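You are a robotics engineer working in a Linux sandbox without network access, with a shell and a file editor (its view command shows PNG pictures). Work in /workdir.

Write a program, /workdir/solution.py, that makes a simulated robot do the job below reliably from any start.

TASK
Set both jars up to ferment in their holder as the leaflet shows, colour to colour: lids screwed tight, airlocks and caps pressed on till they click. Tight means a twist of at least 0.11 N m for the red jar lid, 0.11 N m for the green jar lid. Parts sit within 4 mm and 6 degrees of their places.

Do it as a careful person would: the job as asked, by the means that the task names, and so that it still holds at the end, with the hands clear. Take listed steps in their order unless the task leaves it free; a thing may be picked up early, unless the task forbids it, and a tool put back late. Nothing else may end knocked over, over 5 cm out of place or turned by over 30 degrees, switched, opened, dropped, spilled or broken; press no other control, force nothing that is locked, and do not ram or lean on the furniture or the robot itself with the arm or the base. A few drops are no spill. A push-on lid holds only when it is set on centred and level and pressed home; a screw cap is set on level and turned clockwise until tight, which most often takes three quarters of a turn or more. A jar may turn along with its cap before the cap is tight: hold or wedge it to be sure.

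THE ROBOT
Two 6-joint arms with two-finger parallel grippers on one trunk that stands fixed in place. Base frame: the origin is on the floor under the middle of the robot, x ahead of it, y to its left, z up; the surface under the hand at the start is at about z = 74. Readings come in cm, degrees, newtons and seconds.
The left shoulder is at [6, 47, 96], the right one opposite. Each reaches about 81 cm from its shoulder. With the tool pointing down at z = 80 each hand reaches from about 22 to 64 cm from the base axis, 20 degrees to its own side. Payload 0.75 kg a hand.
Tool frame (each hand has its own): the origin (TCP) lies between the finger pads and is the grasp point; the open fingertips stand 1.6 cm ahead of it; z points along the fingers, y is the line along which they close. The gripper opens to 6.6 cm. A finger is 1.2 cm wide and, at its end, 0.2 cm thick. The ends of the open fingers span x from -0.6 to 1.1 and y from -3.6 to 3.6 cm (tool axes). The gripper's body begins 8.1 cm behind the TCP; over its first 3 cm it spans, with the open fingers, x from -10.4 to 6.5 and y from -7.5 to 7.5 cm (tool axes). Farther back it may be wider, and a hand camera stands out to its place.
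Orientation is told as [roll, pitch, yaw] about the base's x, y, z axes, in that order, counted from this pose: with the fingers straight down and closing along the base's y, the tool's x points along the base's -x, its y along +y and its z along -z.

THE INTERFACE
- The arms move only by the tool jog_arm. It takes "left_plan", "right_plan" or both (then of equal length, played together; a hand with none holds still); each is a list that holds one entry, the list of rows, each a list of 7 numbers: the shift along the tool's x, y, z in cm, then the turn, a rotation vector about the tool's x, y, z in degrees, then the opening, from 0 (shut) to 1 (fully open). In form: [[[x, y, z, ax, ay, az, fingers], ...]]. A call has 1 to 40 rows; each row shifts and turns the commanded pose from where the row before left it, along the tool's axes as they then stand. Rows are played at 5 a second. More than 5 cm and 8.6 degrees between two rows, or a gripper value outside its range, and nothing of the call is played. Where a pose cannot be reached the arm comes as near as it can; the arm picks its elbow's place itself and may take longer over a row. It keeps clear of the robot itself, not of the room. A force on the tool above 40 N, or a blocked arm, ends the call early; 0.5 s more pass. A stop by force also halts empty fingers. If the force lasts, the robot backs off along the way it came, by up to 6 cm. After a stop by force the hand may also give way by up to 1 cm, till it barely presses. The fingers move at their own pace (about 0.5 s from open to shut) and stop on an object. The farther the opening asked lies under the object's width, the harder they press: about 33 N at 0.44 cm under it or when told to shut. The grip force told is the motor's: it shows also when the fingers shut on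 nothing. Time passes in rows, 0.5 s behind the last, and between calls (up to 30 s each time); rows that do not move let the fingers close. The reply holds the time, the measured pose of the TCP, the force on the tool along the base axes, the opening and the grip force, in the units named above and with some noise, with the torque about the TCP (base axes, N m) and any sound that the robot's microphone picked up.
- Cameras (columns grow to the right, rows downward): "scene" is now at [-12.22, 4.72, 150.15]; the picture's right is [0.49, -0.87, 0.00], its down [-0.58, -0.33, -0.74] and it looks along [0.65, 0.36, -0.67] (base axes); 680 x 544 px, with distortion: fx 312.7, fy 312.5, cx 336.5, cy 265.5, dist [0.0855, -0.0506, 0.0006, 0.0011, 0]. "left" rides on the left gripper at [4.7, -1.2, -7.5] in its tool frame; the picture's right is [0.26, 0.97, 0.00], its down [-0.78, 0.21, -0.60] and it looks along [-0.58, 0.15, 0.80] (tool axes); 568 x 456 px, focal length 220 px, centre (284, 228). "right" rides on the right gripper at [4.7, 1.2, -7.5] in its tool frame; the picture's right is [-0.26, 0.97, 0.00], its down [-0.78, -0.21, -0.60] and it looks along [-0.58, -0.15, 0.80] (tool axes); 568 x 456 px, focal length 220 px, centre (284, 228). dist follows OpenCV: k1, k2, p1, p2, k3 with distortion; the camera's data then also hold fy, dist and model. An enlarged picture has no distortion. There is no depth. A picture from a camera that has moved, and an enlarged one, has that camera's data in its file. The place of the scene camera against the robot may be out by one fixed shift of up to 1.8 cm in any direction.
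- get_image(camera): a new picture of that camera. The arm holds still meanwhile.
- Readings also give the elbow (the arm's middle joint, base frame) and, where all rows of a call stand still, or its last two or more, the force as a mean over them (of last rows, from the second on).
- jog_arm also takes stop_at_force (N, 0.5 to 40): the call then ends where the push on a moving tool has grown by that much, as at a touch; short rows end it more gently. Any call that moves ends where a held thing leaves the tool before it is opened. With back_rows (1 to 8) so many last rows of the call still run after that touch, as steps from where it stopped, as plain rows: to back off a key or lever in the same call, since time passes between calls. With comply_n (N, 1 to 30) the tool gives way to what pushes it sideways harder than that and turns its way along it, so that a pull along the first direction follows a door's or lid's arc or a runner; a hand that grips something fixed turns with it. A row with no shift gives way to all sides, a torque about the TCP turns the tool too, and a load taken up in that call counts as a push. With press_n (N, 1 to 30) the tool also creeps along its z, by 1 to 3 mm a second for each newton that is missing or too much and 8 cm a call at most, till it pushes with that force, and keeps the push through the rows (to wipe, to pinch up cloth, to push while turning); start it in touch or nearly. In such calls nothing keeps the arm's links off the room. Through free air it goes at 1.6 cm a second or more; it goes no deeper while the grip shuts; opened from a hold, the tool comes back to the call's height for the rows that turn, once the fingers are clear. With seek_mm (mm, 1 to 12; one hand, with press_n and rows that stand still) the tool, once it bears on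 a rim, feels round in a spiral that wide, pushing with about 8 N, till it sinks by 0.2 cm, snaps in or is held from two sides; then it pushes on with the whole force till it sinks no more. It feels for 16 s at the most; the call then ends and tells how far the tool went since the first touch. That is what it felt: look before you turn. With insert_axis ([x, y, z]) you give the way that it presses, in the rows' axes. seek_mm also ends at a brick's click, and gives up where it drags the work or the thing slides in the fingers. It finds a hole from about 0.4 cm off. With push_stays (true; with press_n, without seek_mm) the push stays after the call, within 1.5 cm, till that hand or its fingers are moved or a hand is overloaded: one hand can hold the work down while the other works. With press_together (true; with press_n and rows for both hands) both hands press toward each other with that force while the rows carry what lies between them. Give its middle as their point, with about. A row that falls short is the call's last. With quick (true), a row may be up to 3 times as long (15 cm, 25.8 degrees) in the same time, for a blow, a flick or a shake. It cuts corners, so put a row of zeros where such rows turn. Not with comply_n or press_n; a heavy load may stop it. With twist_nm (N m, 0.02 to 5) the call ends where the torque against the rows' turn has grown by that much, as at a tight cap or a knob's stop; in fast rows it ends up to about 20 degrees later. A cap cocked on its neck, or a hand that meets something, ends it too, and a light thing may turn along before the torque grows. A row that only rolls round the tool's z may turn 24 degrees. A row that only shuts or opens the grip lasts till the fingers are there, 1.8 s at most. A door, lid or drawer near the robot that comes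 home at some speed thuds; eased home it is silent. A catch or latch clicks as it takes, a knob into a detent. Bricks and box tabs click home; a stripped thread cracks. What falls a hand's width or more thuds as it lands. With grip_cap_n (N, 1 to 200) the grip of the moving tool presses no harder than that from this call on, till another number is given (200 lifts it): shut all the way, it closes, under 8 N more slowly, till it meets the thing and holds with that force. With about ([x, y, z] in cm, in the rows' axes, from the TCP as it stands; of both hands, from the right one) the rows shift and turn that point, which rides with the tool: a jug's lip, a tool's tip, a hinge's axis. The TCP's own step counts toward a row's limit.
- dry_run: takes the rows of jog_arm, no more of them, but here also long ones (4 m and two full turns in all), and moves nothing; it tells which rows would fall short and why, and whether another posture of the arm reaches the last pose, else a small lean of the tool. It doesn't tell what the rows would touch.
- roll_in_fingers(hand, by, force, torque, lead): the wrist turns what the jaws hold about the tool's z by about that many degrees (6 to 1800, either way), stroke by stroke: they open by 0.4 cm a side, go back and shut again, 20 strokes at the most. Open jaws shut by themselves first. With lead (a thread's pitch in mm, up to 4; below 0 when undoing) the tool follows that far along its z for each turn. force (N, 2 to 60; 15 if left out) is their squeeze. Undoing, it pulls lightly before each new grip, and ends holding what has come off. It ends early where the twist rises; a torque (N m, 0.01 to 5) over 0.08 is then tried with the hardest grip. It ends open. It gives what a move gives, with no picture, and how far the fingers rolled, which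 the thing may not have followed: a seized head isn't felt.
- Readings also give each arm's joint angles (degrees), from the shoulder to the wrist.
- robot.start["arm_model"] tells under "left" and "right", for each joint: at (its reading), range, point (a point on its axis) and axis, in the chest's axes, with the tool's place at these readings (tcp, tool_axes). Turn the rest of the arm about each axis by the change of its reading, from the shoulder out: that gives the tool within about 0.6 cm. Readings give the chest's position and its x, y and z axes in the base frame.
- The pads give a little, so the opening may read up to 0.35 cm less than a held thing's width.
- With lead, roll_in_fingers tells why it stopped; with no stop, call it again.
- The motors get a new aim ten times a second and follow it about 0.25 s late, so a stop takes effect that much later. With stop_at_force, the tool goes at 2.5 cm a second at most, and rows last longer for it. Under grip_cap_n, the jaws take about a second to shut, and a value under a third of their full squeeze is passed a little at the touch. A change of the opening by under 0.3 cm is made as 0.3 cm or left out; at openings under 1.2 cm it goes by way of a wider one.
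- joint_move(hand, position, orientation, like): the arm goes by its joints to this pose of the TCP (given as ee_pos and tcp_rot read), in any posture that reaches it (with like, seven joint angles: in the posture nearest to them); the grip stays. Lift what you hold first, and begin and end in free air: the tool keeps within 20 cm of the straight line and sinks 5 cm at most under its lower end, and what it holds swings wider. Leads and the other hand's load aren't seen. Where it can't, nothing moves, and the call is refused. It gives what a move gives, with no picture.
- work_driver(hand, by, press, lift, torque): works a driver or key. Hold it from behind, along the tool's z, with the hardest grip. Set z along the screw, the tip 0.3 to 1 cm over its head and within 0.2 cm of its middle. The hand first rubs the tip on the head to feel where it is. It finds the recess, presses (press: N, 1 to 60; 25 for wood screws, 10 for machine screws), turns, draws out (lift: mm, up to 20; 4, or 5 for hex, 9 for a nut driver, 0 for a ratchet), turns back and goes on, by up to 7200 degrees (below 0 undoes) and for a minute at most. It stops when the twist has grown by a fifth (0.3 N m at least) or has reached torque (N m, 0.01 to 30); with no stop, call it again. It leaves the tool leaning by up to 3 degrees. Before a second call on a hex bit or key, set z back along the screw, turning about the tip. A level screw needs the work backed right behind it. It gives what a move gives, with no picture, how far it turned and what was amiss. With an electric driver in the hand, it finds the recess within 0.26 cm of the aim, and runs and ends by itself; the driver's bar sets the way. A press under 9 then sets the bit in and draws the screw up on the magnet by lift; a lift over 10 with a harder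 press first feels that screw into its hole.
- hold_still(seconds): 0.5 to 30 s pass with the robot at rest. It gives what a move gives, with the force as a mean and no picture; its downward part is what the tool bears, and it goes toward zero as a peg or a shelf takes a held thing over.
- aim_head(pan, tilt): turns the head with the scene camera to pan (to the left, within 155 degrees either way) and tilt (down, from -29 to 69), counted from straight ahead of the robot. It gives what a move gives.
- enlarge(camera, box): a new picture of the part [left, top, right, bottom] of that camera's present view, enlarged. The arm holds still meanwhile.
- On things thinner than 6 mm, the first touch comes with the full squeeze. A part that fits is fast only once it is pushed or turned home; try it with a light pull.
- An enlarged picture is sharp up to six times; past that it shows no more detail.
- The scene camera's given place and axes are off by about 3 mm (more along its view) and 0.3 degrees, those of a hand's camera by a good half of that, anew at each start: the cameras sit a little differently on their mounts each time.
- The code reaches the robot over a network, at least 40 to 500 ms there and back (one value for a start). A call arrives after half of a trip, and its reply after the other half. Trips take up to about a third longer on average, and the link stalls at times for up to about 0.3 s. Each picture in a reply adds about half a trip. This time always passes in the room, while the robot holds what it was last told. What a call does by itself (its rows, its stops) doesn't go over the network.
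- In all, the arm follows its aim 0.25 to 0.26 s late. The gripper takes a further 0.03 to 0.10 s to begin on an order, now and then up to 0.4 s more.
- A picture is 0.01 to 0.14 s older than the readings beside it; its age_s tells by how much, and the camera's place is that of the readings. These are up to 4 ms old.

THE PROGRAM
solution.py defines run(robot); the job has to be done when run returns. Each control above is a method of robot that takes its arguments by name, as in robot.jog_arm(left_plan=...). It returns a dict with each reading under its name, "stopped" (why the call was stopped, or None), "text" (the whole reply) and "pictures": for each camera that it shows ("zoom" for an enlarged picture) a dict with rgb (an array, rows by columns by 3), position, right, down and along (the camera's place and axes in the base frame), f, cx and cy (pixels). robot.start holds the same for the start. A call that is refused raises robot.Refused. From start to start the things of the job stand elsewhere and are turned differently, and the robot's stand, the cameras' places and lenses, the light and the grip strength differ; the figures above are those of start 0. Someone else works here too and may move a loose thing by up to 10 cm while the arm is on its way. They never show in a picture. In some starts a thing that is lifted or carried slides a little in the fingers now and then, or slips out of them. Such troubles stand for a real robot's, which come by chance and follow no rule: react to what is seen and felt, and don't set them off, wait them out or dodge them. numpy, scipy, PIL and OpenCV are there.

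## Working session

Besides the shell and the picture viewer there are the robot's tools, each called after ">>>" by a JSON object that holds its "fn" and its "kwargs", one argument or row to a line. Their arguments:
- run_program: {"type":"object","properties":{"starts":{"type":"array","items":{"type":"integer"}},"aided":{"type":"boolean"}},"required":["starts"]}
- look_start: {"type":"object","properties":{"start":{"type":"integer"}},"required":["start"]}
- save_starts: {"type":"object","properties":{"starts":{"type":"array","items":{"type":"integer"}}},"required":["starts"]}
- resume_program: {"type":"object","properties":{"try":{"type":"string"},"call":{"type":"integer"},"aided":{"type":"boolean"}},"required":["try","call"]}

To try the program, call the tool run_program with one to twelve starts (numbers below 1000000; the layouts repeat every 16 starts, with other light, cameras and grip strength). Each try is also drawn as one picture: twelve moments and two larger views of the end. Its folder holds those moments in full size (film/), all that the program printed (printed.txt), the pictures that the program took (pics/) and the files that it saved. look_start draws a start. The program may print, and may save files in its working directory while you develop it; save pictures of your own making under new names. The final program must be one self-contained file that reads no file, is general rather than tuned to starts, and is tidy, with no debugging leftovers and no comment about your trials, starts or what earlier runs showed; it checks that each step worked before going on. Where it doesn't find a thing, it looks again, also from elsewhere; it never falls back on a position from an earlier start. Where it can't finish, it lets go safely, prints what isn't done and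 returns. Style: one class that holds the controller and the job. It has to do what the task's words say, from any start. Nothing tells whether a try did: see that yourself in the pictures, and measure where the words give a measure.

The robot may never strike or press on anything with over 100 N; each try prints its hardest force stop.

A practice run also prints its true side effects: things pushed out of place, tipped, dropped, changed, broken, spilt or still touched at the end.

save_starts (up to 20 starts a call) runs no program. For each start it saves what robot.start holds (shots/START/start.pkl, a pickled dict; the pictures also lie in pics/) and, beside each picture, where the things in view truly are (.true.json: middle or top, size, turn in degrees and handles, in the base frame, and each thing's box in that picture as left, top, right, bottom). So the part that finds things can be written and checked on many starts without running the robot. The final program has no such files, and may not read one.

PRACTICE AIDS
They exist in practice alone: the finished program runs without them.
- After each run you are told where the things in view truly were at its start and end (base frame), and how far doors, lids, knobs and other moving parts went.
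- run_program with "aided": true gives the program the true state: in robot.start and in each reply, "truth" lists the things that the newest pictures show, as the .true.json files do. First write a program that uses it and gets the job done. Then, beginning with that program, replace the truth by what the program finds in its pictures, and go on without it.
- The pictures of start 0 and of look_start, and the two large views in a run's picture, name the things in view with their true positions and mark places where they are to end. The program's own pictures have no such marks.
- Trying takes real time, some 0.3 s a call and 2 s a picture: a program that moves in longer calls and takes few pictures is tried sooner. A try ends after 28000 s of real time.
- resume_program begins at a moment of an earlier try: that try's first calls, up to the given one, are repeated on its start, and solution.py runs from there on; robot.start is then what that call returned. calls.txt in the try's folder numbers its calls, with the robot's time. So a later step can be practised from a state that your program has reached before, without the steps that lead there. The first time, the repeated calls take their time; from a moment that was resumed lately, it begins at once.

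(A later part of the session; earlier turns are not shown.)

```bash
cd /workdir && cat dev/src/d_plan.py dev/src/e_calib.py
```

```text
# ---------------------------------------------------------------- grasps, clearance and routes

# level: where the pads take the part; floor: how low the fingertips may reach on it; width: the opening then;
# slack, release: how much wider the fingers open to take it and to let go of it; base: the kind of thing whose
# mouth takes it; gap: how far above that mouth its foot is lined up; and how far below the mouth its foot is
# at the narrow place (entry), when the hand has lowered it (reach) and in the end (seated).
PARTS = {
    "jar": Record(level=7.6, floor=0.0, width=5.83, slack=0.8, release=0.8,
                  base="holder", gap=2.5, entry=0.0, reach=2.2, seated=2.2),
    "weight": Record(level=2.35, floor=1.5, width=1.35, slack=2.2, release=0.8,
                     base="jar", gap=2.2, entry=0.0, reach=3.1, seated=3.37),
    "lid": Record(level=0.9, floor=0.1, width=5.64, slack=1.0, release=1.0,
                  base="jar", gap=2.8, entry=0.0, reach=0.66, seated=1.27),
    "airlock": Record(level=3.6, floor=0.0, width=3.07, slack=1.3, release=1.5,
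                      base="lid", gap=1.3, entry=0.0, reach=0.6, seated=1.45),
    "float": Record(level=2.7, floor=2.1, width=1.8, slack=1.6, release=1.0,
                    base="airlock", gap=1.6, entry=1.05, reach=1.55, seated=4.0),
    "cap": Record(level=0.7, floor=0.1, width=3.87, slack=1.5, release=1.5,
                  base="airlock", gap=2.0, entry=0.0, reach=0.3, seated=1.1),
}
FULL_OPENING = 6.6
PLATE = Record(front=17.0, top=83.3)
PARKED = {"left": np.array([28.0, 52.0, 110.0]), "right": np.array([28.0, -48.0, 110.0])}


def box_points(low, high):
    grid = np.stack(np.meshgrid(*[np.linspace(a, b, int((b - a) / 2.4) + 2) for a, b in zip(low, high)]), -1)
    grid = grid.reshape(-1, 3)
    return grid[((grid == low) | (grid == high)).any(1)]


# In the tool's frame: the finger rail, the motor, the bracket opposite the hand camera, and the hand camera.
HAND_BODY = np.vstack([box_points((-3, -7.5, -11), (2.5, 7.5, -8.1)), box_points((-3, -3.5, -23), (3, 3.5, -13)),
                       box_points((-10.4, -2.3, -13), (-4.5, 2.3, -8.1)), box_points((4, -2.3, -9.5), (6.5, 2.3, -7))])


def finger_points(opening, side):
    back = np.array([0, 0.8, 1.6, 2.6, 3.6, 4.6, 5.6, 7.0, 8.5])
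    half, thick = np.minimum(0.6 + 0.23 * back, 2.0), np.minimum(0.2 + 0.5 * back, 3.2)
    return np.vstack([np.c_[0.25 + edge * half, side * (opening / 2 + outer * thick), 1.6 - back]
                      for edge in (-1, 1) for outer in (0, 1)])


def pose_of(arm, q):
    """Where the tool truly is at these joint readings."""
    p, R, _ = forward(arm.name, q + arm.errors[:6])
    return p + arm.errors[6:9], R


def joints_for(arm, p, R):
    return inverse(arm.name, p - arm.errors[6:9], R) - arm.errors[:6]


def hand_camera(arm, q):
    p, R = pose_of(arm, q)
    return Record(eye=p + R @ (arm.lens.eye + arm.errors[9:12]), axes=arm.lens.axes @ (R @ rotation(*arm.errors[12:])).T,
                  f=arm.lens.f, centre=arm.lens.centre, size=arm.lens.size)


def make_hold(thing, tilt, level=None, overlap=1.0, slack=None):
    """A way to hold a thing: the fingers' angle to its axis, their opening, and the thing in the tool's frame."""
    part, R = PARTS[thing.kind], tool_axes(0, tilt).T
    level = level or part.level
    if not is_lying(thing):
        depth = level - part.floor - 0.7 * np.sin(np.radians(tilt))
        overlap = np.clip(depth / np.cos(np.radians(tilt)), 0.2, overlap)
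    return Record(tilt=tilt, opening=min(part.width + (slack or part.slack), FULL_OPENING), pad=np.array([0.25, 0, 1.6 - overlap]),
                  held=make_thing(thing.kind, thing.colour, [0.25, 0, 1.6 - overlap] - level * R[:, 2], R))


def grasp_pose(hold, thing, turn):
    """The tool pose that has the held thing where thing is; turn is the tool's angle round that thing's axis."""
    if is_lying(thing):
        R = tool_axes(bearing(thing.R[:, 2]) + 180 * (hold.tilt < 0), hold.tilt - 90 * np.sign(hold.tilt))
        R = rotation(*thing.R[:, 2] * turn) @ R
    else:
        R = tool_axes(turn, hold.tilt)
    R = swing(R @ hold.held.R[:, 2], thing.R[:, 2]) @ R
    return thing.p - R @ hold.held.p, R


def aim_at(grasp, thing):
    p, R = grasp_pose(grasp.hold, thing, grasp.turn)
    return p + grasp.aside * R[:, 1], R


def mouth_of(base, colour):
    if base.kind == "holder":
        return point_on(base, height(base)) + BLOCKS["holder"].pitch * base.R[:, 0] * (1 if colour == "green" else -1)
    return point_on(base, height(base))


def stand_off(kind, R):
    """The way from a grasp back to where the hand camera has the thing well in view."""
    return (7.5 if kind == "jar" else 5.5) * R @ unit(unit(R[2] * [1, 0, 1]) - [-0.53, 0, 0.85])


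def distance(gaps):
    """Distance to a convex body from the distances to its faces."""
    return np.min(np.linalg.norm(np.maximum(gaps, 0), axis=0) + np.minimum(np.max(gaps, axis=0), 0), initial=20.0)


def room_to(world, points, ignore=()):
    """How far the points keep from everything that stands on the table."""
    rooms = [20.0]
    for thing in world.things:
        if not any(thing is other for other in ignore):
            local, half = (points - middle(thing)) @ thing.R, height(thing) / 2
            sides = (abs(local[:, :2]) - BLOCKS[thing.kind].size[:2]).T if thing.kind in BLOCKS else [span(local) - radius(thing)]
            rooms.append(distance([*sides, abs(local[:, 2]) - half]))
    for leaflet in world.leaflets:
        x, y, z = ((points - leaflet.foot) @ leaflet.R).T
        face = z * np.sin(np.radians(LEAFLET.lean)) - x * np.cos(np.radians(LEAFLET.lean))
        rooms.append(distance([face, abs(y) - leaflet.half, z - LEAFLET.height, x - LEAFLET.depth]))
    low = points[points[:, 2] < TABLE + 8]
    if len(low):
        near = world.clutter[(world.clutter > low.min(0) - [3, 3, 99]).all(1) & (world.clutter < low.max(0) + [3, 3, 99]).all(1)]
        offsets = low[:, None] - near
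        rooms.append(distance([span(offsets) - 0.4, offsets[..., 2]]))
    return min(rooms)


def clearance(arm, world, q, opening, touching=(), held=None):
    """Room to spare around the hand at these joints; its fingers and load may touch the listed things."""
    p, R = pose_of(arm, q)
    read_p, read_R, _ = forward(arm.name, q)
    body = HAND_BODY @ R.T + p
    tips = np.vstack([finger_points(opening, -1), finger_points(opening, 1)])
    if held:
        tips = np.vstack([tips] + [circle(radius(held), z, 10)[0] @ held.R.T + held.p for z in (0, height(held))])
    x, _, z = np.vstack([body - arm.errors[6:9], HAND_BODY @ read_R.T + read_p]).T
    tips = tips @ R.T + p
    return min(room_to(world, tips, touching) - 0.25, room_to(world, body) - 0.7, 0.6 + 8 * (tips[:, 2].min() - TABLE),
               body[:, 2].min() - TABLE - 0.7, distance([x - PLATE.front, z - PLATE.top]) - 0.8,
               span(body - SHOULDER[arm.name]).min() - 10, *[np.linalg.norm(q - balk) / 4 - 1.5 for balk in arm.balks])


def strain(arm, world, hold, pose, shifts, touching):
    """How awkward a pose and its neighbours are, from tight room and joints near their ends; inf if unusable."""
    path = [joints_for(arm, pose[0] + shift, pose[1]) for shift in shifts]
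    margin = min(map(joint_margin, path))
    if margin < 0 or np.ptp(path, axis=0).max() > 45:
        return np.inf
    room = min(clearance(arm, world, q, hold.opening, touching) for q in path)
    if room < -0.4:
        return np.inf
    wrist = (path[0][3] / 110) ** 2 + (path[0][5] / 160) ** 2
    return 3 * max(0, 1 - room) ** 2 + 30 * max(0, -room) + 2 * max(0, 1 - margin / 14) ** 2 + wrist


def plan_grasp(arm, world, thing, hold):
    """The easiest way to take a thing from the table, or to set it there, in this hold.

    A lying thing rolls to the middle as the fingers shut, so they may come down a little aside.
    """
    if is_lying(thing):
        choices = sorted(((turn / 20) ** 2 + 8 * aside ** 2, turn, aside)
                         for turn in (0, -14, 14, -28, 28, -38, 38) for aside in (0, -0.3, 0.3, -0.6, 0.6))
    else:
        choices = [(0.0, bearing(thing.p - SHOULDER[arm.name]) + offset, 0.0) for offset in range(-140, 141, 14)]
    best = Record(cost=np.inf, hold=hold)
    for cost, turn, aside in choices:
        if cost < best.cost:
            p, R = grasp_pose(hold, thing, turn)
            cost += strain(arm, world, hold, (p + aside * R[:, 1], R), [0, stand_off(thing.kind, R), 3 * UP], [thing])
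            best = cheapest([best, Record(cost=cost, arm=arm, hold=hold, turn=turn, aside=aside)])
    return best


def cheapest(options):
    return min(options, key=lambda option: option.cost, default=Record(cost=np.inf))


def plan_seating(arm, world, hold, mouth, touching):
    """The easiest turn at which to bring a part into its mouth; for a lid, with the arc to screw it through."""
    kind, offsets = hold.held.kind, np.arange(-70, 71, 10)
    sink = PARTS[kind].reach if kind == "float" else PARTS[kind].seated
    turns = bearing(mouth - SHOULDER[arm.name]) + offsets
    poses = [grasp_pose(hold, make_thing(kind, None, mouth), turn) for turn in turns]
    costs = [strain(arm, world, hold, pose, [0, PARTS[kind].gap * UP, -sink * UP], touching) for pose in poses]
    best = int(np.argmin(costs + (offsets / 50) ** 2))
    plan = Record(cost=costs[best] + (offsets[best] / 50) ** 2, hold=hold, turn=turns[best])
    if kind == "lid" and plan.cost < np.inf:
        usable = [strain(arm, world, hold, pose, [0, -sink * UP], touching) < 5 for pose in poses] + [False]
        first = last = best
        while usable[first - 1] and first > best - 5:
            first -= 1
        while usable[last + 1] and last < best + 5:
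            last += 1
        plan.arc = turns[last], turns[first]
        plan.cost += 20 / (last - first) if last - first >= 3 else np.inf
    return plan


def plan_seatings(arm, world, part, mouth, stack):
    """Seatings at the tilts that let the hand camera see both the part and its mouth, the easiest first."""
    tilts = {55: 0.3, 60: 0.0, 65: 0.3, 70: 1.5, 75: 4.0} if part.kind == "airlock" else {
        15: 3.0, 20: 0.7, 25: 0.0, 30: 0.2, 35: 0.8, 40: 1.8, 45: 4.0}
    plans = [plan_seating(arm, world, make_hold(part, tilt), mouth, stack + [part]) for tilt in tilts]
    for plan in plans:
        plan.cost += tilts[plan.hold.tilt]
    return sorted([plan for plan in plans if plan.cost < np.inf], key=lambda plan: plan.cost)


def plan_direct(arm, world, part, seatings):
    """The best pair of a grasp and one of the seatings that goes with it."""
    grasps = [plan_grasp(arm, world, part, seating.hold) for seating in seatings]
    return cheapest([Record(cost=grasp.cost + seating.cost, grasp=grasp, seating=seating)
                     for grasp, seating in zip(grasps, seatings)])


def ferry_grasps(arms, world, part):
    """The easiest few ways for either arm to take a part that only has to be set down again."""
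    if is_lying(part):
        holds = [make_hold(part, side * tilt, level, 0.45, 1.0)
                 for side in (1, -1) for tilt in (42, 55, 70, 90, 110, 125, 138) for level in (4.0, 5.8)]
    else:
        holds = [make_hold(part, tilt) for tilt in (0, 12, 25, 35, 42, 48)]
    grasps = [plan_grasp(arm, world, part, hold) for arm in arms.values() for hold in holds]
    for grasp in grasps:
        grasp.cost += ((abs(grasp.hold.tilt) - 90 * is_lying(part)) / 35) ** 2
    return sorted([grasp for grasp in grasps if grasp.cost < np.inf], key=lambda grasp: grasp.cost)[:4]


def free_places(world, part):
    """Ways to lay the part down among the other things, the roomiest and handiest first."""
    ground = cv2.convexHull(np.array([p[:2] for p in world.ground], np.float32))
    places = []
    for place in np.array([(x, y, TABLE) for x in range(28, 62, 3) for y in range(-12, 46, 3)], float):
        room = room_to(world, place + np.outer([0.5, 4], UP), [part]) - max(radius(part), height(part) / 2 * is_lying(part))
        inside = cv2.pointPolygonTest(ground, tuple(place[:2]), True)
        if room > 1.2 and inside > 0.5:
            places.append((abs(span(place - SHOULDER["left"]) - 47) / 6 - min(room, 4.5) - min(inside, 4) / 2, tuple(place)))
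    yaws = range(0, 360, 30) if part.kind == "airlock" else [None]
    return [[resting(part.kind, part.colour, place, yaw) for yaw in yaws] for _, place in sorted(places)]


def plan_ferry(arms, world, part, seatings):
    """Plans to move a part, with either arm, to a place from which the left arm can seat it."""
    grasps = ferry_grasps(arms, world, part)
    rest = Record(**{**vars(world), "things": [thing for thing in world.things if thing is not part]})
    best, tried = Record(cost=np.inf), 0
    for spots in free_places(world, part) if grasps else []:
        if min(span(spots[0].p - SHOULDER[grasp.arm.name]) for grasp in grasps) > 68:
            continue
        for spot in spots:
            onward = plan_direct(arms["left"], rest, spot, seatings[:2]).cost
            for grasp in grasps:
                if onward + grasp.cost < best.cost:
                    release = plan_grasp(grasp.arm, rest, spot, grasp.hold)
                    best = cheapest([best, Record(cost=onward + grasp.cost + release.cost, grasp=grasp, release=release, spot=spot)])
        tried += best.cost < np.inf
        if tried >= 6:
            break
    return best


def raised(arm, q, level):
    """Joints that have the tool as at q but up at level, drawn in as far as the arm's reach asks."""
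    p, R = pose_of(arm, q)
    if p[2] >= level:
        return q
    inward = -heading(q[0])
    for pull in np.arange(0, 25, 1.0):
        high = joints_for(arm, np.r_[p[:2], level] + pull * inward, R)
        if high[2] > JOINT_LOW[2]:
            break
    if high[4] < JOINT_LOW[4] or abs(high - q)[[3, 5]].max() > 70:
        high = q - [0, np.degrees((level - p[2]) / span(p - SHOULDER[arm.name])), 0, 0, 0, 0]
    return high


def between(a, b, count):
    return [a + (b - a) * share for share in np.arange(1, count + 1) / count]


def plan_route(arm, world, start, goal, touching, room):
    """The lowest way up, across and down (as joint angles) that keeps the hand and its load clear."""
    ends, options = [pose_of(arm, q) for q in (start, goal)], []
    for level in np.arange(min(p[2] for p, _ in ends), 114, 3):
        up, down = raised(arm, start, level), raised(arm, goal, level)
        across = [up, down]
        if arm.held and arm.held.kind == "jar":
            for _ in range(2):
                for k in range(len(across) - 1, 0, -1):
                    p, R = pose_of(arm, (across[k - 1] + across[k]) / 2)
                    level_q = joints_for(arm, p, swing(R @ arm.held.R[:, 2], UP) @ R)
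                    if joint_margin(level_q) > 0 and abs(level_q - across[k]).max() < abs(up - down).max() + 10:
                        across.insert(k, level_q)
        legs = [(start, up, 0.0)] + [(a, b, room) for a, b in zip(across, across[1:])] + [(down, goal, 0.0)]
        spare = min(clearance(arm, world, q, arm.opening, () if wanted else touching, arm.held) - wanted
                    for a, b, wanted in legs for q in between(a, b, int(abs(b - a).max() / 4) + 2)[:-1])
        options.append((min(spare, 0.0) - level / 200, [start, *across, goal]))
        if spare >= 0:
            break
    return max(options, key=lambda option: option[0])[1]


# ---------------------------------------------------------------- the arms' own errors

# N m for each degree that a joint is held off its command.
STIFFNESS = np.radians([43, 265, 227, 10.4, 37, 10.4])
# How far off the joints' zeros, the arm's stand, and the hand camera's place and aim are likely to be.
ERROR_SIZES = np.array([1, 1, 1, 3, 3, 3] + [1.0] * 3 + [0.18] * 3 + [0.2] * 3)


def lag(arm, q, way):
    """How far friction leaves the joints from their command when they last went this way (0: at rest)."""
    p, R, _ = forward(arm.name, q)
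    wrist, hand = ((p - back * R[:, 2] - SHOULDER[arm.name]) @ heading(q[0]) for back in (HAND, 12))
    load = 0.083 * UPPER_ARM * np.cos(np.radians(ELBOW_RISE - q[1])) + 0.044 * wrist + 0.074 * hand
    rising = np.array([-0.14, 0.085 * load - 0.37, -0.1, -0.08, -0.1, -0.08]) + arm.bias[0]
    falling = np.array([0.14, 0.285 * load + 0.52, 0.78, 0.08, 0.2, 0.08]) + arm.bias[1]
    return (rising + falling) / 2 + way * (rising - falling) / 2


def yielding(arm, q, push):
    """How far the command has to lie beyond q for the tool to push down with this force."""
    return -push * np.degrees(forward(arm.name, q)[2][2]) / 100 / STIFFNESS


def step_between(arm, a, b):
    """The shift and turn, in the tool's axes, from the joints a to b."""
    (p0, R0, _), (p1, R1, _) = forward(arm.name, a), forward(arm.name, b)
    return np.r_[(p1 - p0) @ R0, rotvec(R0.T @ R1)]


def calibration_poses(arm, world, count):
    """Joint angles, as unlike each other as may be, from which the hand camera sees many things."""
    centres, poses = np.array([middle(thing) for thing in world.things]), []
    for centre in centres:
        for tilt, offset in ((5, 0), (10, -50), (10, 50), (28, -35), (28, 35), (42, 0), (42, -25), (42, 25)):
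            R = tool_axes(bearing(centre - SHOULDER[arm.name]) + offset, tilt)
            q = joints_for(arm, centre * [1, 1, 0] + TABLE * UP - R @ [3, 0, 18 / np.cos(np.radians(tilt))], R)
            if joint_margin(q) > 6 and q[2] < 135 and abs(q[3]) < 100 and clearance(arm, world, q, FULL_OPENING) > 4:
                camera = hand_camera(arm, q)
                local = (centres - camera.eye) @ R
                seen = in_frame(camera, centres, 30) & (local[:, 0] > -0.45 * local[:, 2]) & (local[:, 2] < 40)
                poses.append((seen.sum(), q))
    poses = [q for seen, q in sorted(poses, key=lambda pose: -pose[0])[:len(poses) * 2 // 3]]
    chosen = poses[:1]
    while len(chosen) < min(count, len(poses)):
        chosen.append(max(poses, key=lambda q: min(np.linalg.norm((q - c) * [2, 2, 2, 1, 1, 1]) for c in chosen)))
    return chosen[:1] + sorted(chosen[1:], key=lambda q: q[5])


def solve_errors(arm):
    """The errors of the arm that explain best where its camera has seen points of the map."""
    def misfit(scaled):
        trial = Record(**{**vars(arm), "errors": scaled * ERROR_SIZES})
        return np.concatenate([(project(hand_camera(trial, q), points) - pixels).ravel() / np.sqrt(len(points))
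                               for q, points, pixels in arm.sightings] + [scaled / 2])

    return least_squares(misfit, arm.errors / ERROR_SIZES, loss="soft_l1", max_nfev=12).x * ERROR_SIZES


def frame_round(camera, points):
    """The box of the picture, in its own proportions, that holds the points."""
    pixels = np.clip(project(camera, points), 0, camera.size)
    size = camera.size * np.clip((np.ptp(pixels, axis=0) / camera.size).max(), 1 / 6, 1)
    corner = np.clip((pixels.min(0) + pixels.max(0) - size) / 2, 0, camera.size - size)
    return [int(round(value)) for value in (*corner, *(corner + size))]


def surroundings(thing, margin):
    return np.vstack([circle(radius(thing) + margin, z, 12)[0] for z in (-margin, height(thing) + margin)]) @ thing.R.T + thing.p


def foot_at(arm, q):
    p, R = pose_of(arm, q)
    return p + R @ arm.held.p
```

```bash
cd /workdir && cat dev/src/c_survey.py dev/build.py dev/debug.py dev/fits.py dev/ed.py
```

```text
# ---------------------------------------------------------------- the map of the table

TABLE_AREA = (17.0, 90.0, -36.0, 72.0)


def mosaic(tiles):
    """Joins enlarged head pictures into one view that looks straight down, a millimetre to the pixel."""
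    near, far, right, left = TABLE_AREA
    eye, size = np.array(tiles[0]["position"], float), np.array([10 * (left - right), 10 * (far - near)], int)
    camera = Record(eye=eye, axes=np.array([[0.0, -1, 0], [-1, 0, 0], [0, 0, -1]]), f=10 * (eye[2] - TABLE),
                    centre=10 * np.array([left - eye[1], far - eye[0]]), size=size)
    ground = back_project(camera, np.indices(size[::-1]).reshape(2, -1).T[:, ::-1], TABLE)
    total, weights = 0.0, 1e-6
    for tile in tiles:
        source = camera_of(tile)
        pixels = project(source, ground).reshape(size[1], size[0], 2).astype(np.float32)
        weight = np.clip(np.minimum(pixels, source.size - 1 - pixels).min(2, keepdims=True), 0, 40) ** 2
        total = total + cv2.remap(tile["rgb"], pixels, None, cv2.INTER_LINEAR) * weight
        weights = weights + weight
    rgb = np.round(total / weights).astype(np.uint8)
    return make_view(camera, rgb, white_balance(rgb))


def resting(kind, colour, place, yaw=None):
    """A thing on the table at this place: upright, or lying with its axis along yaw."""
    thing = make_thing(kind, colour, [place[0], place[1], TABLE])
    if yaw is None:
        return thing
    thing.R = rotation(0, 0, yaw) @ rotation(0, 90, 0)
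    thing.p += radius(thing) * UP - height(thing) / 2 * thing.R[:, 2]
    return thing


def spot(view, kind, colour):
    """Looks all over the mosaic for a thing resting on the table; returns the fit that it confirms best."""
    centre, yaws, turns = np.array([50.0, 15.0, TABLE]), np.arange(0, 360, 6), kind in BLOCKS or kind == "airlock"
    if kind in BLOCKS:
        marks = [("red", (-5.5, -4, 3)), ("green", (5.5, -4, 3))] if kind == "holder" else [("dark", (-3.5, 0, 2))]
        forms = [(make_thing(kind, None, centre, rotation(0, 0, yaw)), tint, rotation(0, 0, yaw) @ at)
                 for tint, at in marks for yaw in yaws]
    elif kind == "airlock":
        forms = [(resting(kind, colour, centre, yaw), colour, 1.6 * UP) for yaw in yaws[::2]]
    else:
        marks = {"jar": [(0, 0, 7)], "float": [(0, 0, 3.1)]}.get(kind, [(-1.6, 0, 1.3), (1.6, 0, 1.3)])
        tint = FILLING[colour] if kind == "jar" else colour or "pale"
        forms = [(resting(kind, colour, centre), tint, np.array(at)) for at in marks]
    seeds = {tint: 4 * np.argwhere((colour_map(view, tint) & ~view.hidden)[::4, ::4])[:, ::-1] for _, tint, _ in forms}
    guesses = []
    for thing, tint, at in forms:
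        shifts = back_project(view, seeds[tint][::len(seeds[tint]) * len(forms) // 120000 + 1], TABLE + at[2]) - at - centre
        points, channels, weights = template(view, [thing], 70)
        flow = (shifts @ pixel_motion(view, points, centre)[..., :3].reshape(-1, 3).T).reshape(len(shifts), len(points), 2)
        cues = sample(view, 3 if turns else 1.5, (project(view, points) + flow).astype(np.float32), channels) * weights
        scores = cues[:, channels < SLOPES].sum(1) * (0.1 + cues[:, channels >= SLOPES].sum(1))
        guesses += [(scores[i], thing, shifts[i]) for i in np.argsort(-scores)[:600 // len(forms)]]
    shortlist = []
    for _, thing, shift in sorted(guesses, key=lambda guess: -guess[0]):
        guess = moved(thing, shift)
        if len(shortlist) < 7 and all(span(guess.p - t.p) > 1.5 or abs(guess.R - t.R).max() > 0.4 for t in shortlist):
            shortlist.append(guess)
    spread = np.array([0.5, 0.5, 0, 0, 0, 5 * turns])
    return max([fit(view, [guess], spread, middle(guess)) for guess in shortlist] + [Record(quality=0.0)],
               key=lambda result: result.quality)


def find_leaflets(view):
    """The leaning sheets, as the two ends of their foot lines, and the part of the picture that they cover."""
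    pale = cv2.morphologyEx(colour_map(view, "pale").astype(np.uint8), cv2.MORPH_CLOSE, np.ones((7, 7)))
    pale = cv2.morphologyEx(pale, cv2.MORPH_OPEN, np.ones((3, 3)))
    pale[:40] = 0
    leaflets, covered = [], np.zeros(pale.shape, np.uint8)
    for contour in cv2.findContours(pale, cv2.RETR_EXTERNAL, cv2.CHAIN_APPROX_NONE)[0]:
        if cv2.contourArea(contour) < 6000 or contour[:, 0, 1].min() > 100:
            continue
        column, row = contour[::2, 0].T
        rim = back_project(view, contour[::2, 0], TABLE)
        ahead = (np.roll(rim, -4, 0) - np.roll(rim, 4, 0))[:, 1] < -1.2
        ahead &= view.cues[row, column, :SLOPES].max(1) > 240
        if ahead.sum() < 20:
            continue
        votes = []
        for yaw in np.arange(-25, 25, 0.5):
            depth = rim[ahead] @ heading(yaw)
            agree = (abs(depth[:, None] - depth) < 0.2).sum(1)
            votes.append((agree.max(), yaw, depth[agree.argmax()]))
        _, yaw, depth = max(votes)
        on_foot = rim[abs(rim @ heading(yaw) - depth) < 0.4] @ heading(yaw + 90)
        ends = np.array([depth * heading(yaw) + side * heading(yaw + 90) + TABLE * UP
                         for side in (on_foot.min(), on_foot.max())])
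        leaflets.append(Record(foot=ends.mean(0), R=rotation(0, 0, yaw), half=np.ptp(on_foot) / 2))
        top = ends + LEAFLET.height * (UP + np.tan(np.radians(LEAFLET.lean)) * heading(yaw))
        cv2.fillConvexPoly(covered, cv2.convexHull(project(view, np.vstack([ends, top])).astype(np.int32)), 1)
    return leaflets, cv2.dilate(covered, np.ones((5, 5))) > 0


def find_clutter(view, things):
    """Columns (x, y, top) of whatever else stands among or beyond the things: not wood, and not accounted for."""
    odd = ~colour_map(view, "wood") | colour_map(view, "bean") | (view.image.max(2) < 35)
    odd = cv2.morphologyEx((odd & ~view.hidden).astype(np.uint8), cv2.MORPH_OPEN, np.ones((5, 5)))
    odd = np.pad(cv2.dilate(odd, np.ones((9, 9))), 1)
    near, right, _ = np.min([thing.p for thing in things], axis=0)
    cells = np.array([(x, y, TABLE) for x in np.arange(max(near, 26), 80) for y in np.arange(right, TABLE_AREA[3])])
    top, solid = np.zeros(len(cells)), True
    for level in np.arange(0.0, 5.6, 0.5):
        column, row = np.clip(project(view, cells + level * UP) + 1.5, 0, view.size + 1).astype(int).T
        solid = solid & (odd[row, column] > 0)
        top[solid] = level
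    return (cells + np.outer(top, UP))[top > 0.9]


def read_table(view, wanted, known):
    """Finds the holder, the wanted (kind, colour) things, the leaflets and other clutter in the mosaic.

    known gives, for the holder as found, the things that already stand in it.
    """
    leaflets, covered = find_leaflets(view)
    table = Record(holder=None, things=[], leaflets=leaflets, clutter=np.zeros((0, 3)))
    hide(view, covered)
    holder = spot(view, "holder", None)
    if holder.quality < 0.5:
        return table
    level = fit(view, holder.things, [2, 2, 1.5, 0, 0, 3], middle(holder.thing), tries=0).shift
    view.eye = view.eye - level[2] * UP
    table.holder = moved(holder.thing, level * [1, 1, 0])
    table.leaflets = find_leaflets(view)[0]
    for thing in known(table.holder):
        hide(view, silhouette(view, thing, 3))
    order = ["jar", "lid", "airlock", "weight", "cap", "float", "rack"]
    for kind, colour in sorted(wanted + [("rack", None)], key=lambda entry: order.index(entry[0])):
        result = spot(view, kind, colour)
        if result.quality > 0.6:
            result.thing.quality = result.quality
            table.things.append(result.thing)
            hide(view, silhouette(view, result.thing, 2))
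    hide(view, silhouette(view, table.holder, 2))
    table.clutter = find_clutter(view, table.things + [table.holder])
    return table


# usage: build.py final | build.py [RUN CALL] [-x extra.py]
import sys,glob,pickle,base64,zlib,re
src=''.join(open(f).read() for f in sorted(glob.glob('/workdir/dev/src/*.py')))
a=sys.argv[1:]
if a[:1]==['final']:
    src=re.sub(r'\n *note\(.*\)(?=\n)','',src)
else:
    src+=open('/workdir/dev/debug.py').read()
    if '-x' in a: src+=open(a[a.index('-x')+1]).read(); a=a[:a.index('-x')]
    if a:
        L=pickle.load(open(f'/workdir/runs/{a[0]}/log.pkl','rb')); S=[d for d in L if d['type']=='state']
        print([(d['n'],)+d['step'] for d in S])
        d=[d for d in S if d['n']==int(a[1])][0]
        src+=f"\nSTATE=({d['n']},{base64.b64encode(zlib.compress(d['state']))!r})\n"
open('/workdir/solution.py','w').write(src); compile(src,'solution.py','exec')


# ---- development only
import pickle, time, traceback, base64, zlib
np.set_printoptions(precision=2, suppress=True, linewidth=200)
LOG = []
STATE = None
TRACE = open('trace.txt', 'w')
def trace(*a): print(*a, file=TRACE, flush=True)


class Spy:
    def __init__(s, robot, n=0):
        s.r, s.start, s.Refused, s.n, s.pic, s.truth = robot, robot.start, robot.Refused, n, -1, robot.start.get('truth')
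        s.t = robot.start.get('time_s', 0)

    def __getattr__(s, name):
        def call(**k):
            s.n += 1
            r = getattr(s.r, name)(**k)
            s.t = r.get('time_s', s.t)
            if r.get('pictures'): s.pic += 1
            if r.get('truth'): s.truth = r['truth']
            odd = [x for x in r['text'].split('\n') if x.strip() and ('out of reach' in x or not x.startswith(('time', 'left', 'right', 'chest', 'head ', 'truth')))]
            if name in ('jog_arm', 'hold_still', 'joint_move') and odd: trace(f'   [{s.n}]', odd)
            LOG.append(dict(type='call', n=s.n, name=name, args=k, reply={a: b for a, b in r.items() if a not in ('pictures', 'text')}, odd=odd))
            return r
        return call


def snap(t): return Record(**{k: np.copy(v) if isinstance(v, np.ndarray) else v for k, v in vars(t).items()})


_fit = fit
def fit(view, things, spread, pivot, yaw=0.0, tries=1200):
    r = _fit(view, things, spread, pivot, yaw, tries)
    if hasattr(view, 'q'):
        LOG.append(dict(type='fit', n=SPY.n, pic=SPY.pic, cam={k: getattr(view, k) for k in ('eye', 'axes', 'f', 'centre', 'size', 'q')}, gains=view.gains,
                        hidden=np.packbits(view.hidden), things=[snap(t) for t in things], spread=spread, pivot=pivot, yaw=yaw, tries=tries,
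                        out=[snap(t) for t in r.things], quality=r.quality, truth=SPY.truth))
        trace(f"   [{SPY.n}] fit {things[0].kind}x{len(things)} q{r.quality:.2f} shift {r.shift} turn {rotvec(r.turn).round(1)}")
    return r


_make_view = make_view
def make_view(camera, rgb, gains):
    v = _make_view(camera, rgb, gains); v.gains = gains
    return v


def note(*a): trace(f'   [{SPY.n}]', *a)


def traced(name):
    inner = getattr(Fermenter, name)
    def outer(self, *a, **k):
        if name == 'install':
            LOG.append(dict(type='state', n=SPY.n, step=a, state=pickle.dumps({x: y for x, y in vars(self).items() if x not in ('robot', 'reading')})))
        trace(f"[{SPY.n}] t{SPY.t:.0f} cpu{time.process_time():.0f} {name}", *[x if isinstance(x, str) else getattr(x, 'name', getattr(x, 'kind', '')) for x in a])
        try:
            return inner(self, *a, **k)
        finally:
            if name == 'calibrate': trace('   errors', a[0].errors, 'gains', a[0].gains, 'bias', a[0].bias.ravel())
    setattr(Fermenter, name, outer)


for _n in ('survey', 'calibrate', 'install', 'pick', 'ferry', 'line_up', 'confirm', 'recover', 'screw', 'press_home', 'put_down'):
    if hasattr(Fermenter, _n): traced(_n)


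def run(robot):
    global SPY
    SPY = Spy(robot, STATE[0] if STATE else 0)
    try:
        if STATE:
            job = Fermenter.__new__(Fermenter); vars(job).update(pickle.loads(zlib.decompress(base64.b64decode(STATE[1])))); job.robot = SPY
            job.reading = robot.start if 'left_ee_pos' in robot.start else robot.hold_still(seconds=0.5)
            SPY.n += 'left_ee_pos' not in robot.start
        else:
            job = Fermenter(SPY)
        job.run()
        LOG.append(dict(type='end', arms=job.arms, world=job.world))
    except Exception:
        traceback.print_exc(file=__import__('sys').stdout)
    finally:
        LOG.append(dict(type='pics', count=SPY.pic + 1))
        pickle.dump(LOG, open('log.pkl', 'wb'))
# usage: fits.py RUN 'filter on d,i' cols  -> overlays of logged fits
import sys,pickle,glob; sys.path.insert(0,'/workdir/dev')
from util import sheet
exec(''.join(open(f).read() for f in sorted(glob.glob('/workdir/dev/src/*.py'))))
np.set_printoptions(precision=2,suppress=True,linewidth=200)
PICS={}
def load(run):
    L=pickle.load(open(f'/workdir/runs/{run}/log.pkl','rb'))
    PICS[run]=sorted(glob.glob(f'/workdir/runs/{run}/pics/*.png'),key=lambda f:int(f.split('/')[-1].split('_')[0]))[-L[-1]['count']:]
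    return L
def view_of(run,d):
    rgb=cv2.imread(PICS[run][d['pic']])[...,::-1].copy()
    v=make_view(Record(**d['cam']),rgb,d['gains']); hide(v,np.unpackbits(d['hidden'])[:rgb.shape[0]*rgb.shape[1]].reshape(rgb.shape[:2])>0); return v
def overlay(v,things,im=None,col=(0,255,255),scale=1):
    if im is None:
        im=v.rgb.copy(); im[v.hidden]=im[v.hidden]*.6+[0,0,60]
        if scale>1: im=cv2.resize(im,None,fx=scale,fy=scale,interpolation=cv2.INTER_CUBIC)
    for t in things:
        for u in project(v,outline(t,v.eye)[0]):
            if abs(u).max()<5000: cv2.circle(im,tuple(int(round(x*16)) for x in (u+.5)*scale-.5),14,col,-1,cv2.LINE_AA,4)
    return im
def label(im,s):
    im=im[::-1,::-1].copy(); cv2.putText(im,s,(5,22),0,.7,(0,0,0),4); cv2.putText(im,s,(5,22),0,.7,(255,255,0),2); return im
def show(ims,c):
    w=min(ims[0].shape[1],1700//c); sheet(ims,c,size=(w,w*456//568))
if __name__=='__main__':
    run=sys.argv[1]; P={}
    for i,d in enumerate(x for x in load(run) if x['type']=='fit'):
        n=d['n']; k=d['things'][0].kind
        if eval(sys.argv[2]): P.setdefault(d['pic'],[]).append(d)
    ims=[]
    for pic,D in P.items():
        v=view_of(run,D[0]); im=None
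        for d,col in zip(D,[(0,255,255),(255,0,255),(255,255,0),(0,0,255)]*3): im=overlay(v,d['out'],im,col)
        ims.append(label(im,f"{D[0]['n']} "+' '.join(f"{d['things'][0].kind}{d['quality']:.2f}" for d in D)))
    show(ims,int(sys.argv[3]) if len(sys.argv)>3 else 4)
def edit(name,*pairs):
    path=name if '/' in name else f'/workdir/dev/src/{name}.py'; s=open(path).read()
    for a,b in zip(pairs[::2],pairs[1::2]):
        if isinstance(a,tuple):
            i=s.index(a[0]); j=s.index(a[1],i); s=s[:i]+b+s[j:]
        else:
            assert s.count(a)==1,(s.count(a),a); s=s.replace(a,b)
    open(path,'w').write(s)
```

```bash
cd /workdir && ls runs/027_start0 runs/027_start0/film; cat runs/027_start0/trace.txt | cut -c1-200; cat runs/027_start0/printed.txt | head -40
```

```text
runs/027_start0:
calls.txt
film
film.png
log.pkl
pics
printed.txt
solution.py
trace.txt

runs/027_start0/film:
00_0s.png
01_15s.png
02_26s.png
03_44s.png
04_57s.png
05_73s.png
06_95s.png
07_114s.png
08_128s.png
09_144s.png
10_162s.png
11_178s.png
[2] t2 cpu0 survey
[12] t16 cpu5 calibrate left
   [16] fit holderx7 q0.79 shift [ 0.7  -0.29 -0.02] turn [-0.6 -0.3 -0.8]
   [18] fit holderx5 q0.74 shift [ 0.45 -0.32  0.25] turn [-0.2  0.2 -0.4]
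   [20] fit lidx6 q0.85 shift [ 0.11  0.3  -0.04] turn [ 0.   0.1 -0.1]
   [22] fit lidx4 q0.88 shift [ 0.06  0.15 -0.11] turn [-0.2  0.1 -0.1]
   [24] fit airlockx4 q0.89 shift [-0.03  0.09  0.04] turn [-0.3 -0.2 -0.1]
   [26] fit holderx11 q0.87 shift [ 0.12  0.07 -0.01] turn [-0.1  0.  -0.1]
   [28] fit jarx3 q0.90 shift [0.09 0.01 0.  ] turn [-0.1  0.4 -0.1]
   [30] fit holderx6 q0.90 shift [0.05 0.03 0.06] turn [-0.   0.2  0.1]
   errors [ 0.33  0.06  0.29 -0.03  0.36  0.4  -1.02  0.    0.24 -0.13  0.06  0.14 -0.05 -0.05 -0.  ] gains [1.05 1.12 1.19] bias [-0.08  0.15 -0.   -0.16 -0.06 -0.13 -0.01  0.08 -0.    0.09  0.06  0.
[30] t86 cpu8 install jar green
   [30] tilt 25 cost 0.4
[30] t86 cpu9 pick jar 
   [33] fit jarx1 q0.76 shift [ 0.06 -0.   -0.07] turn [-0.  0.  0.]
   [35] grasp error [0.02 0.05 0.01] force [-5.7, -1.0, 1.4]
   [36] width 5.83
[38] t114 cpu9 line_up green 
   [41] fit jarx1 q0.67 shift [-0.   -0.03 -0.02] turn [ 0.3  0.7 -0. ]
   [41] fit holderx1 q0.74 shift [ 0.    0.02 -0.02] turn [-0. -0. -0.]
   [41] miss [-0.07  0.07 -2.51] lean 0.5
   [42]   creep [-0.02  0.03 -2.17]
   [43]   creep [ 0.03  0.01 -1.92]
   [44]   creep [ 0.03  0.05 -1.5 ]
   [45]   creep [ 0.02  0.07 -1.29]
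   [46]   creep [-0.02  0.04 -1.03]
   [47]   creep [ 0.05 -0.   -0.7 ]
   [48]   creep [ 0.02  0.02 -0.31]
   [49] fit jarx1 q0.66 shift [-0.03  0.05  0.01] turn [ 0.1 -0.  -0. ]
   [49] fit holderx1 q0.73 shift [-0.02 -0.02 -0.01] turn [ 0. -0. -0.]
   [49] close miss [ 0.02 -0.06 -0.32]
   [50]   creep [ 0.06 -0.13 -0.24]
   [51]   creep [ 0.07 -0.12 -0.2 ]
   [52]   creep [ 0.14 -0.13 -0.01]
   [53]   creep [ 0.06 -0.09  0.05]
   [54]   creep [0.02 0.01 0.01]
   [55] fit jarx1 q0.67 shift [-0.    0.01  0.  ] turn [0. 0. 0.]
   [55] fit holderx1 q0.73 shift [ 0.02  0.02 -0.  ] turn [ 0. -0. -0.]
   [55] close miss [0.05 0.02 0.01]
   [56]   sink [0.05 0.03 0.11] behind 0.03 [-3.2, 1.5, -2.5]
   [57]   sink [0.03 0.06 0.22] behind 0.05 [-3.1, 2.3, -0.9]
   [58]   sink [-0.01  0.07  0.3 ] behind 0.09 [-3.0, 1.6, -2.4]
   [59]   sink [-0.05  0.1   0.45] behind 0.07 [-2.4, 1.5, -1.9]
   [60]   sink [-0.21  0.16  0.61] behind 0.17 [-0.6, -0.4, -2.0]
   [61]   sink [-0.29  0.2   0.89] behind 0.14 [0.1, 0.5, -1.8]
   [62]   sink [-0.28  0.22  1.2 ] behind 0.09 [0.2, 0.5, -0.5]
   [63]   sink [-0.32  0.25  1.46] behind 0.08 [0.1, -0.3, -1.7]
   [64]   sink [-0.31  0.25  1.67] behind 0.13 [0.9, 0.1, -0.5]
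   [65]   sink [-0.28  0.23  1.97] behind 0.08 [-0.2, -0.4, -2.0]
   [66]   sink [-0.31  0.25  2.22] behind 0.09 [-0.6, 0.8, 2.7]
   [67]   sink [-0.4   0.33  2.22] behind 0.34 [-2.4, 1.9, 7.2]
   [68]   sink [-0.56  0.36  2.25] behind 0.57 [-2.8, 2.0, 11.2]
[73] t169 cpu10 confirm green jar
   [74] fit jarx1 q0.68 shift [ 0.43 -0.25  0.05] turn [0.4 0.8 0. ]
   [74] fit holderx1 q0.70 shift [ 0.31 -0.27  0.05] turn [ 0.4 -0.9  0. ]
[74] t169 cpu10 install jar red
   [74] tilt 25 cost 1.0
[74] t169 cpu11 pick jar 
   [77] fit jarx1 q0.22 shift [0.75 0.15 0.  ] turn [-0.  0.  0.]
Traceback (most recent call last):
  File "solution.py", line 1423, in run
    job.run()
    ~~~~~~~^^
  File "solution.py", line 1337, in run
    self.install(kind, colour)
    ~~~~~~~~~~~~^^^^^^^^^^^^^^
  File "solution.py", line 1403, in outer
    return inner(self, *a, **k)
  File "solution.py", line 1324, in install
    self.pick(part, plan.grasp)
    ~~~~~~~~~^^^^^^^^^^^^^^^^^^
  File "solution.py", line 1403, in outer
    return inner(self, *a, **k)
  File "solution.py", line 1151, in pick
    if self.find(arm, part) > 0.6:
       ~~~~~~~~~^^^^^^^^^^^
  File "solution.py", line 1105, in find
    raise RuntimeError(f"the {name_of(thing)} is not where it was")
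RuntimeError: the red jar is not where it was
```

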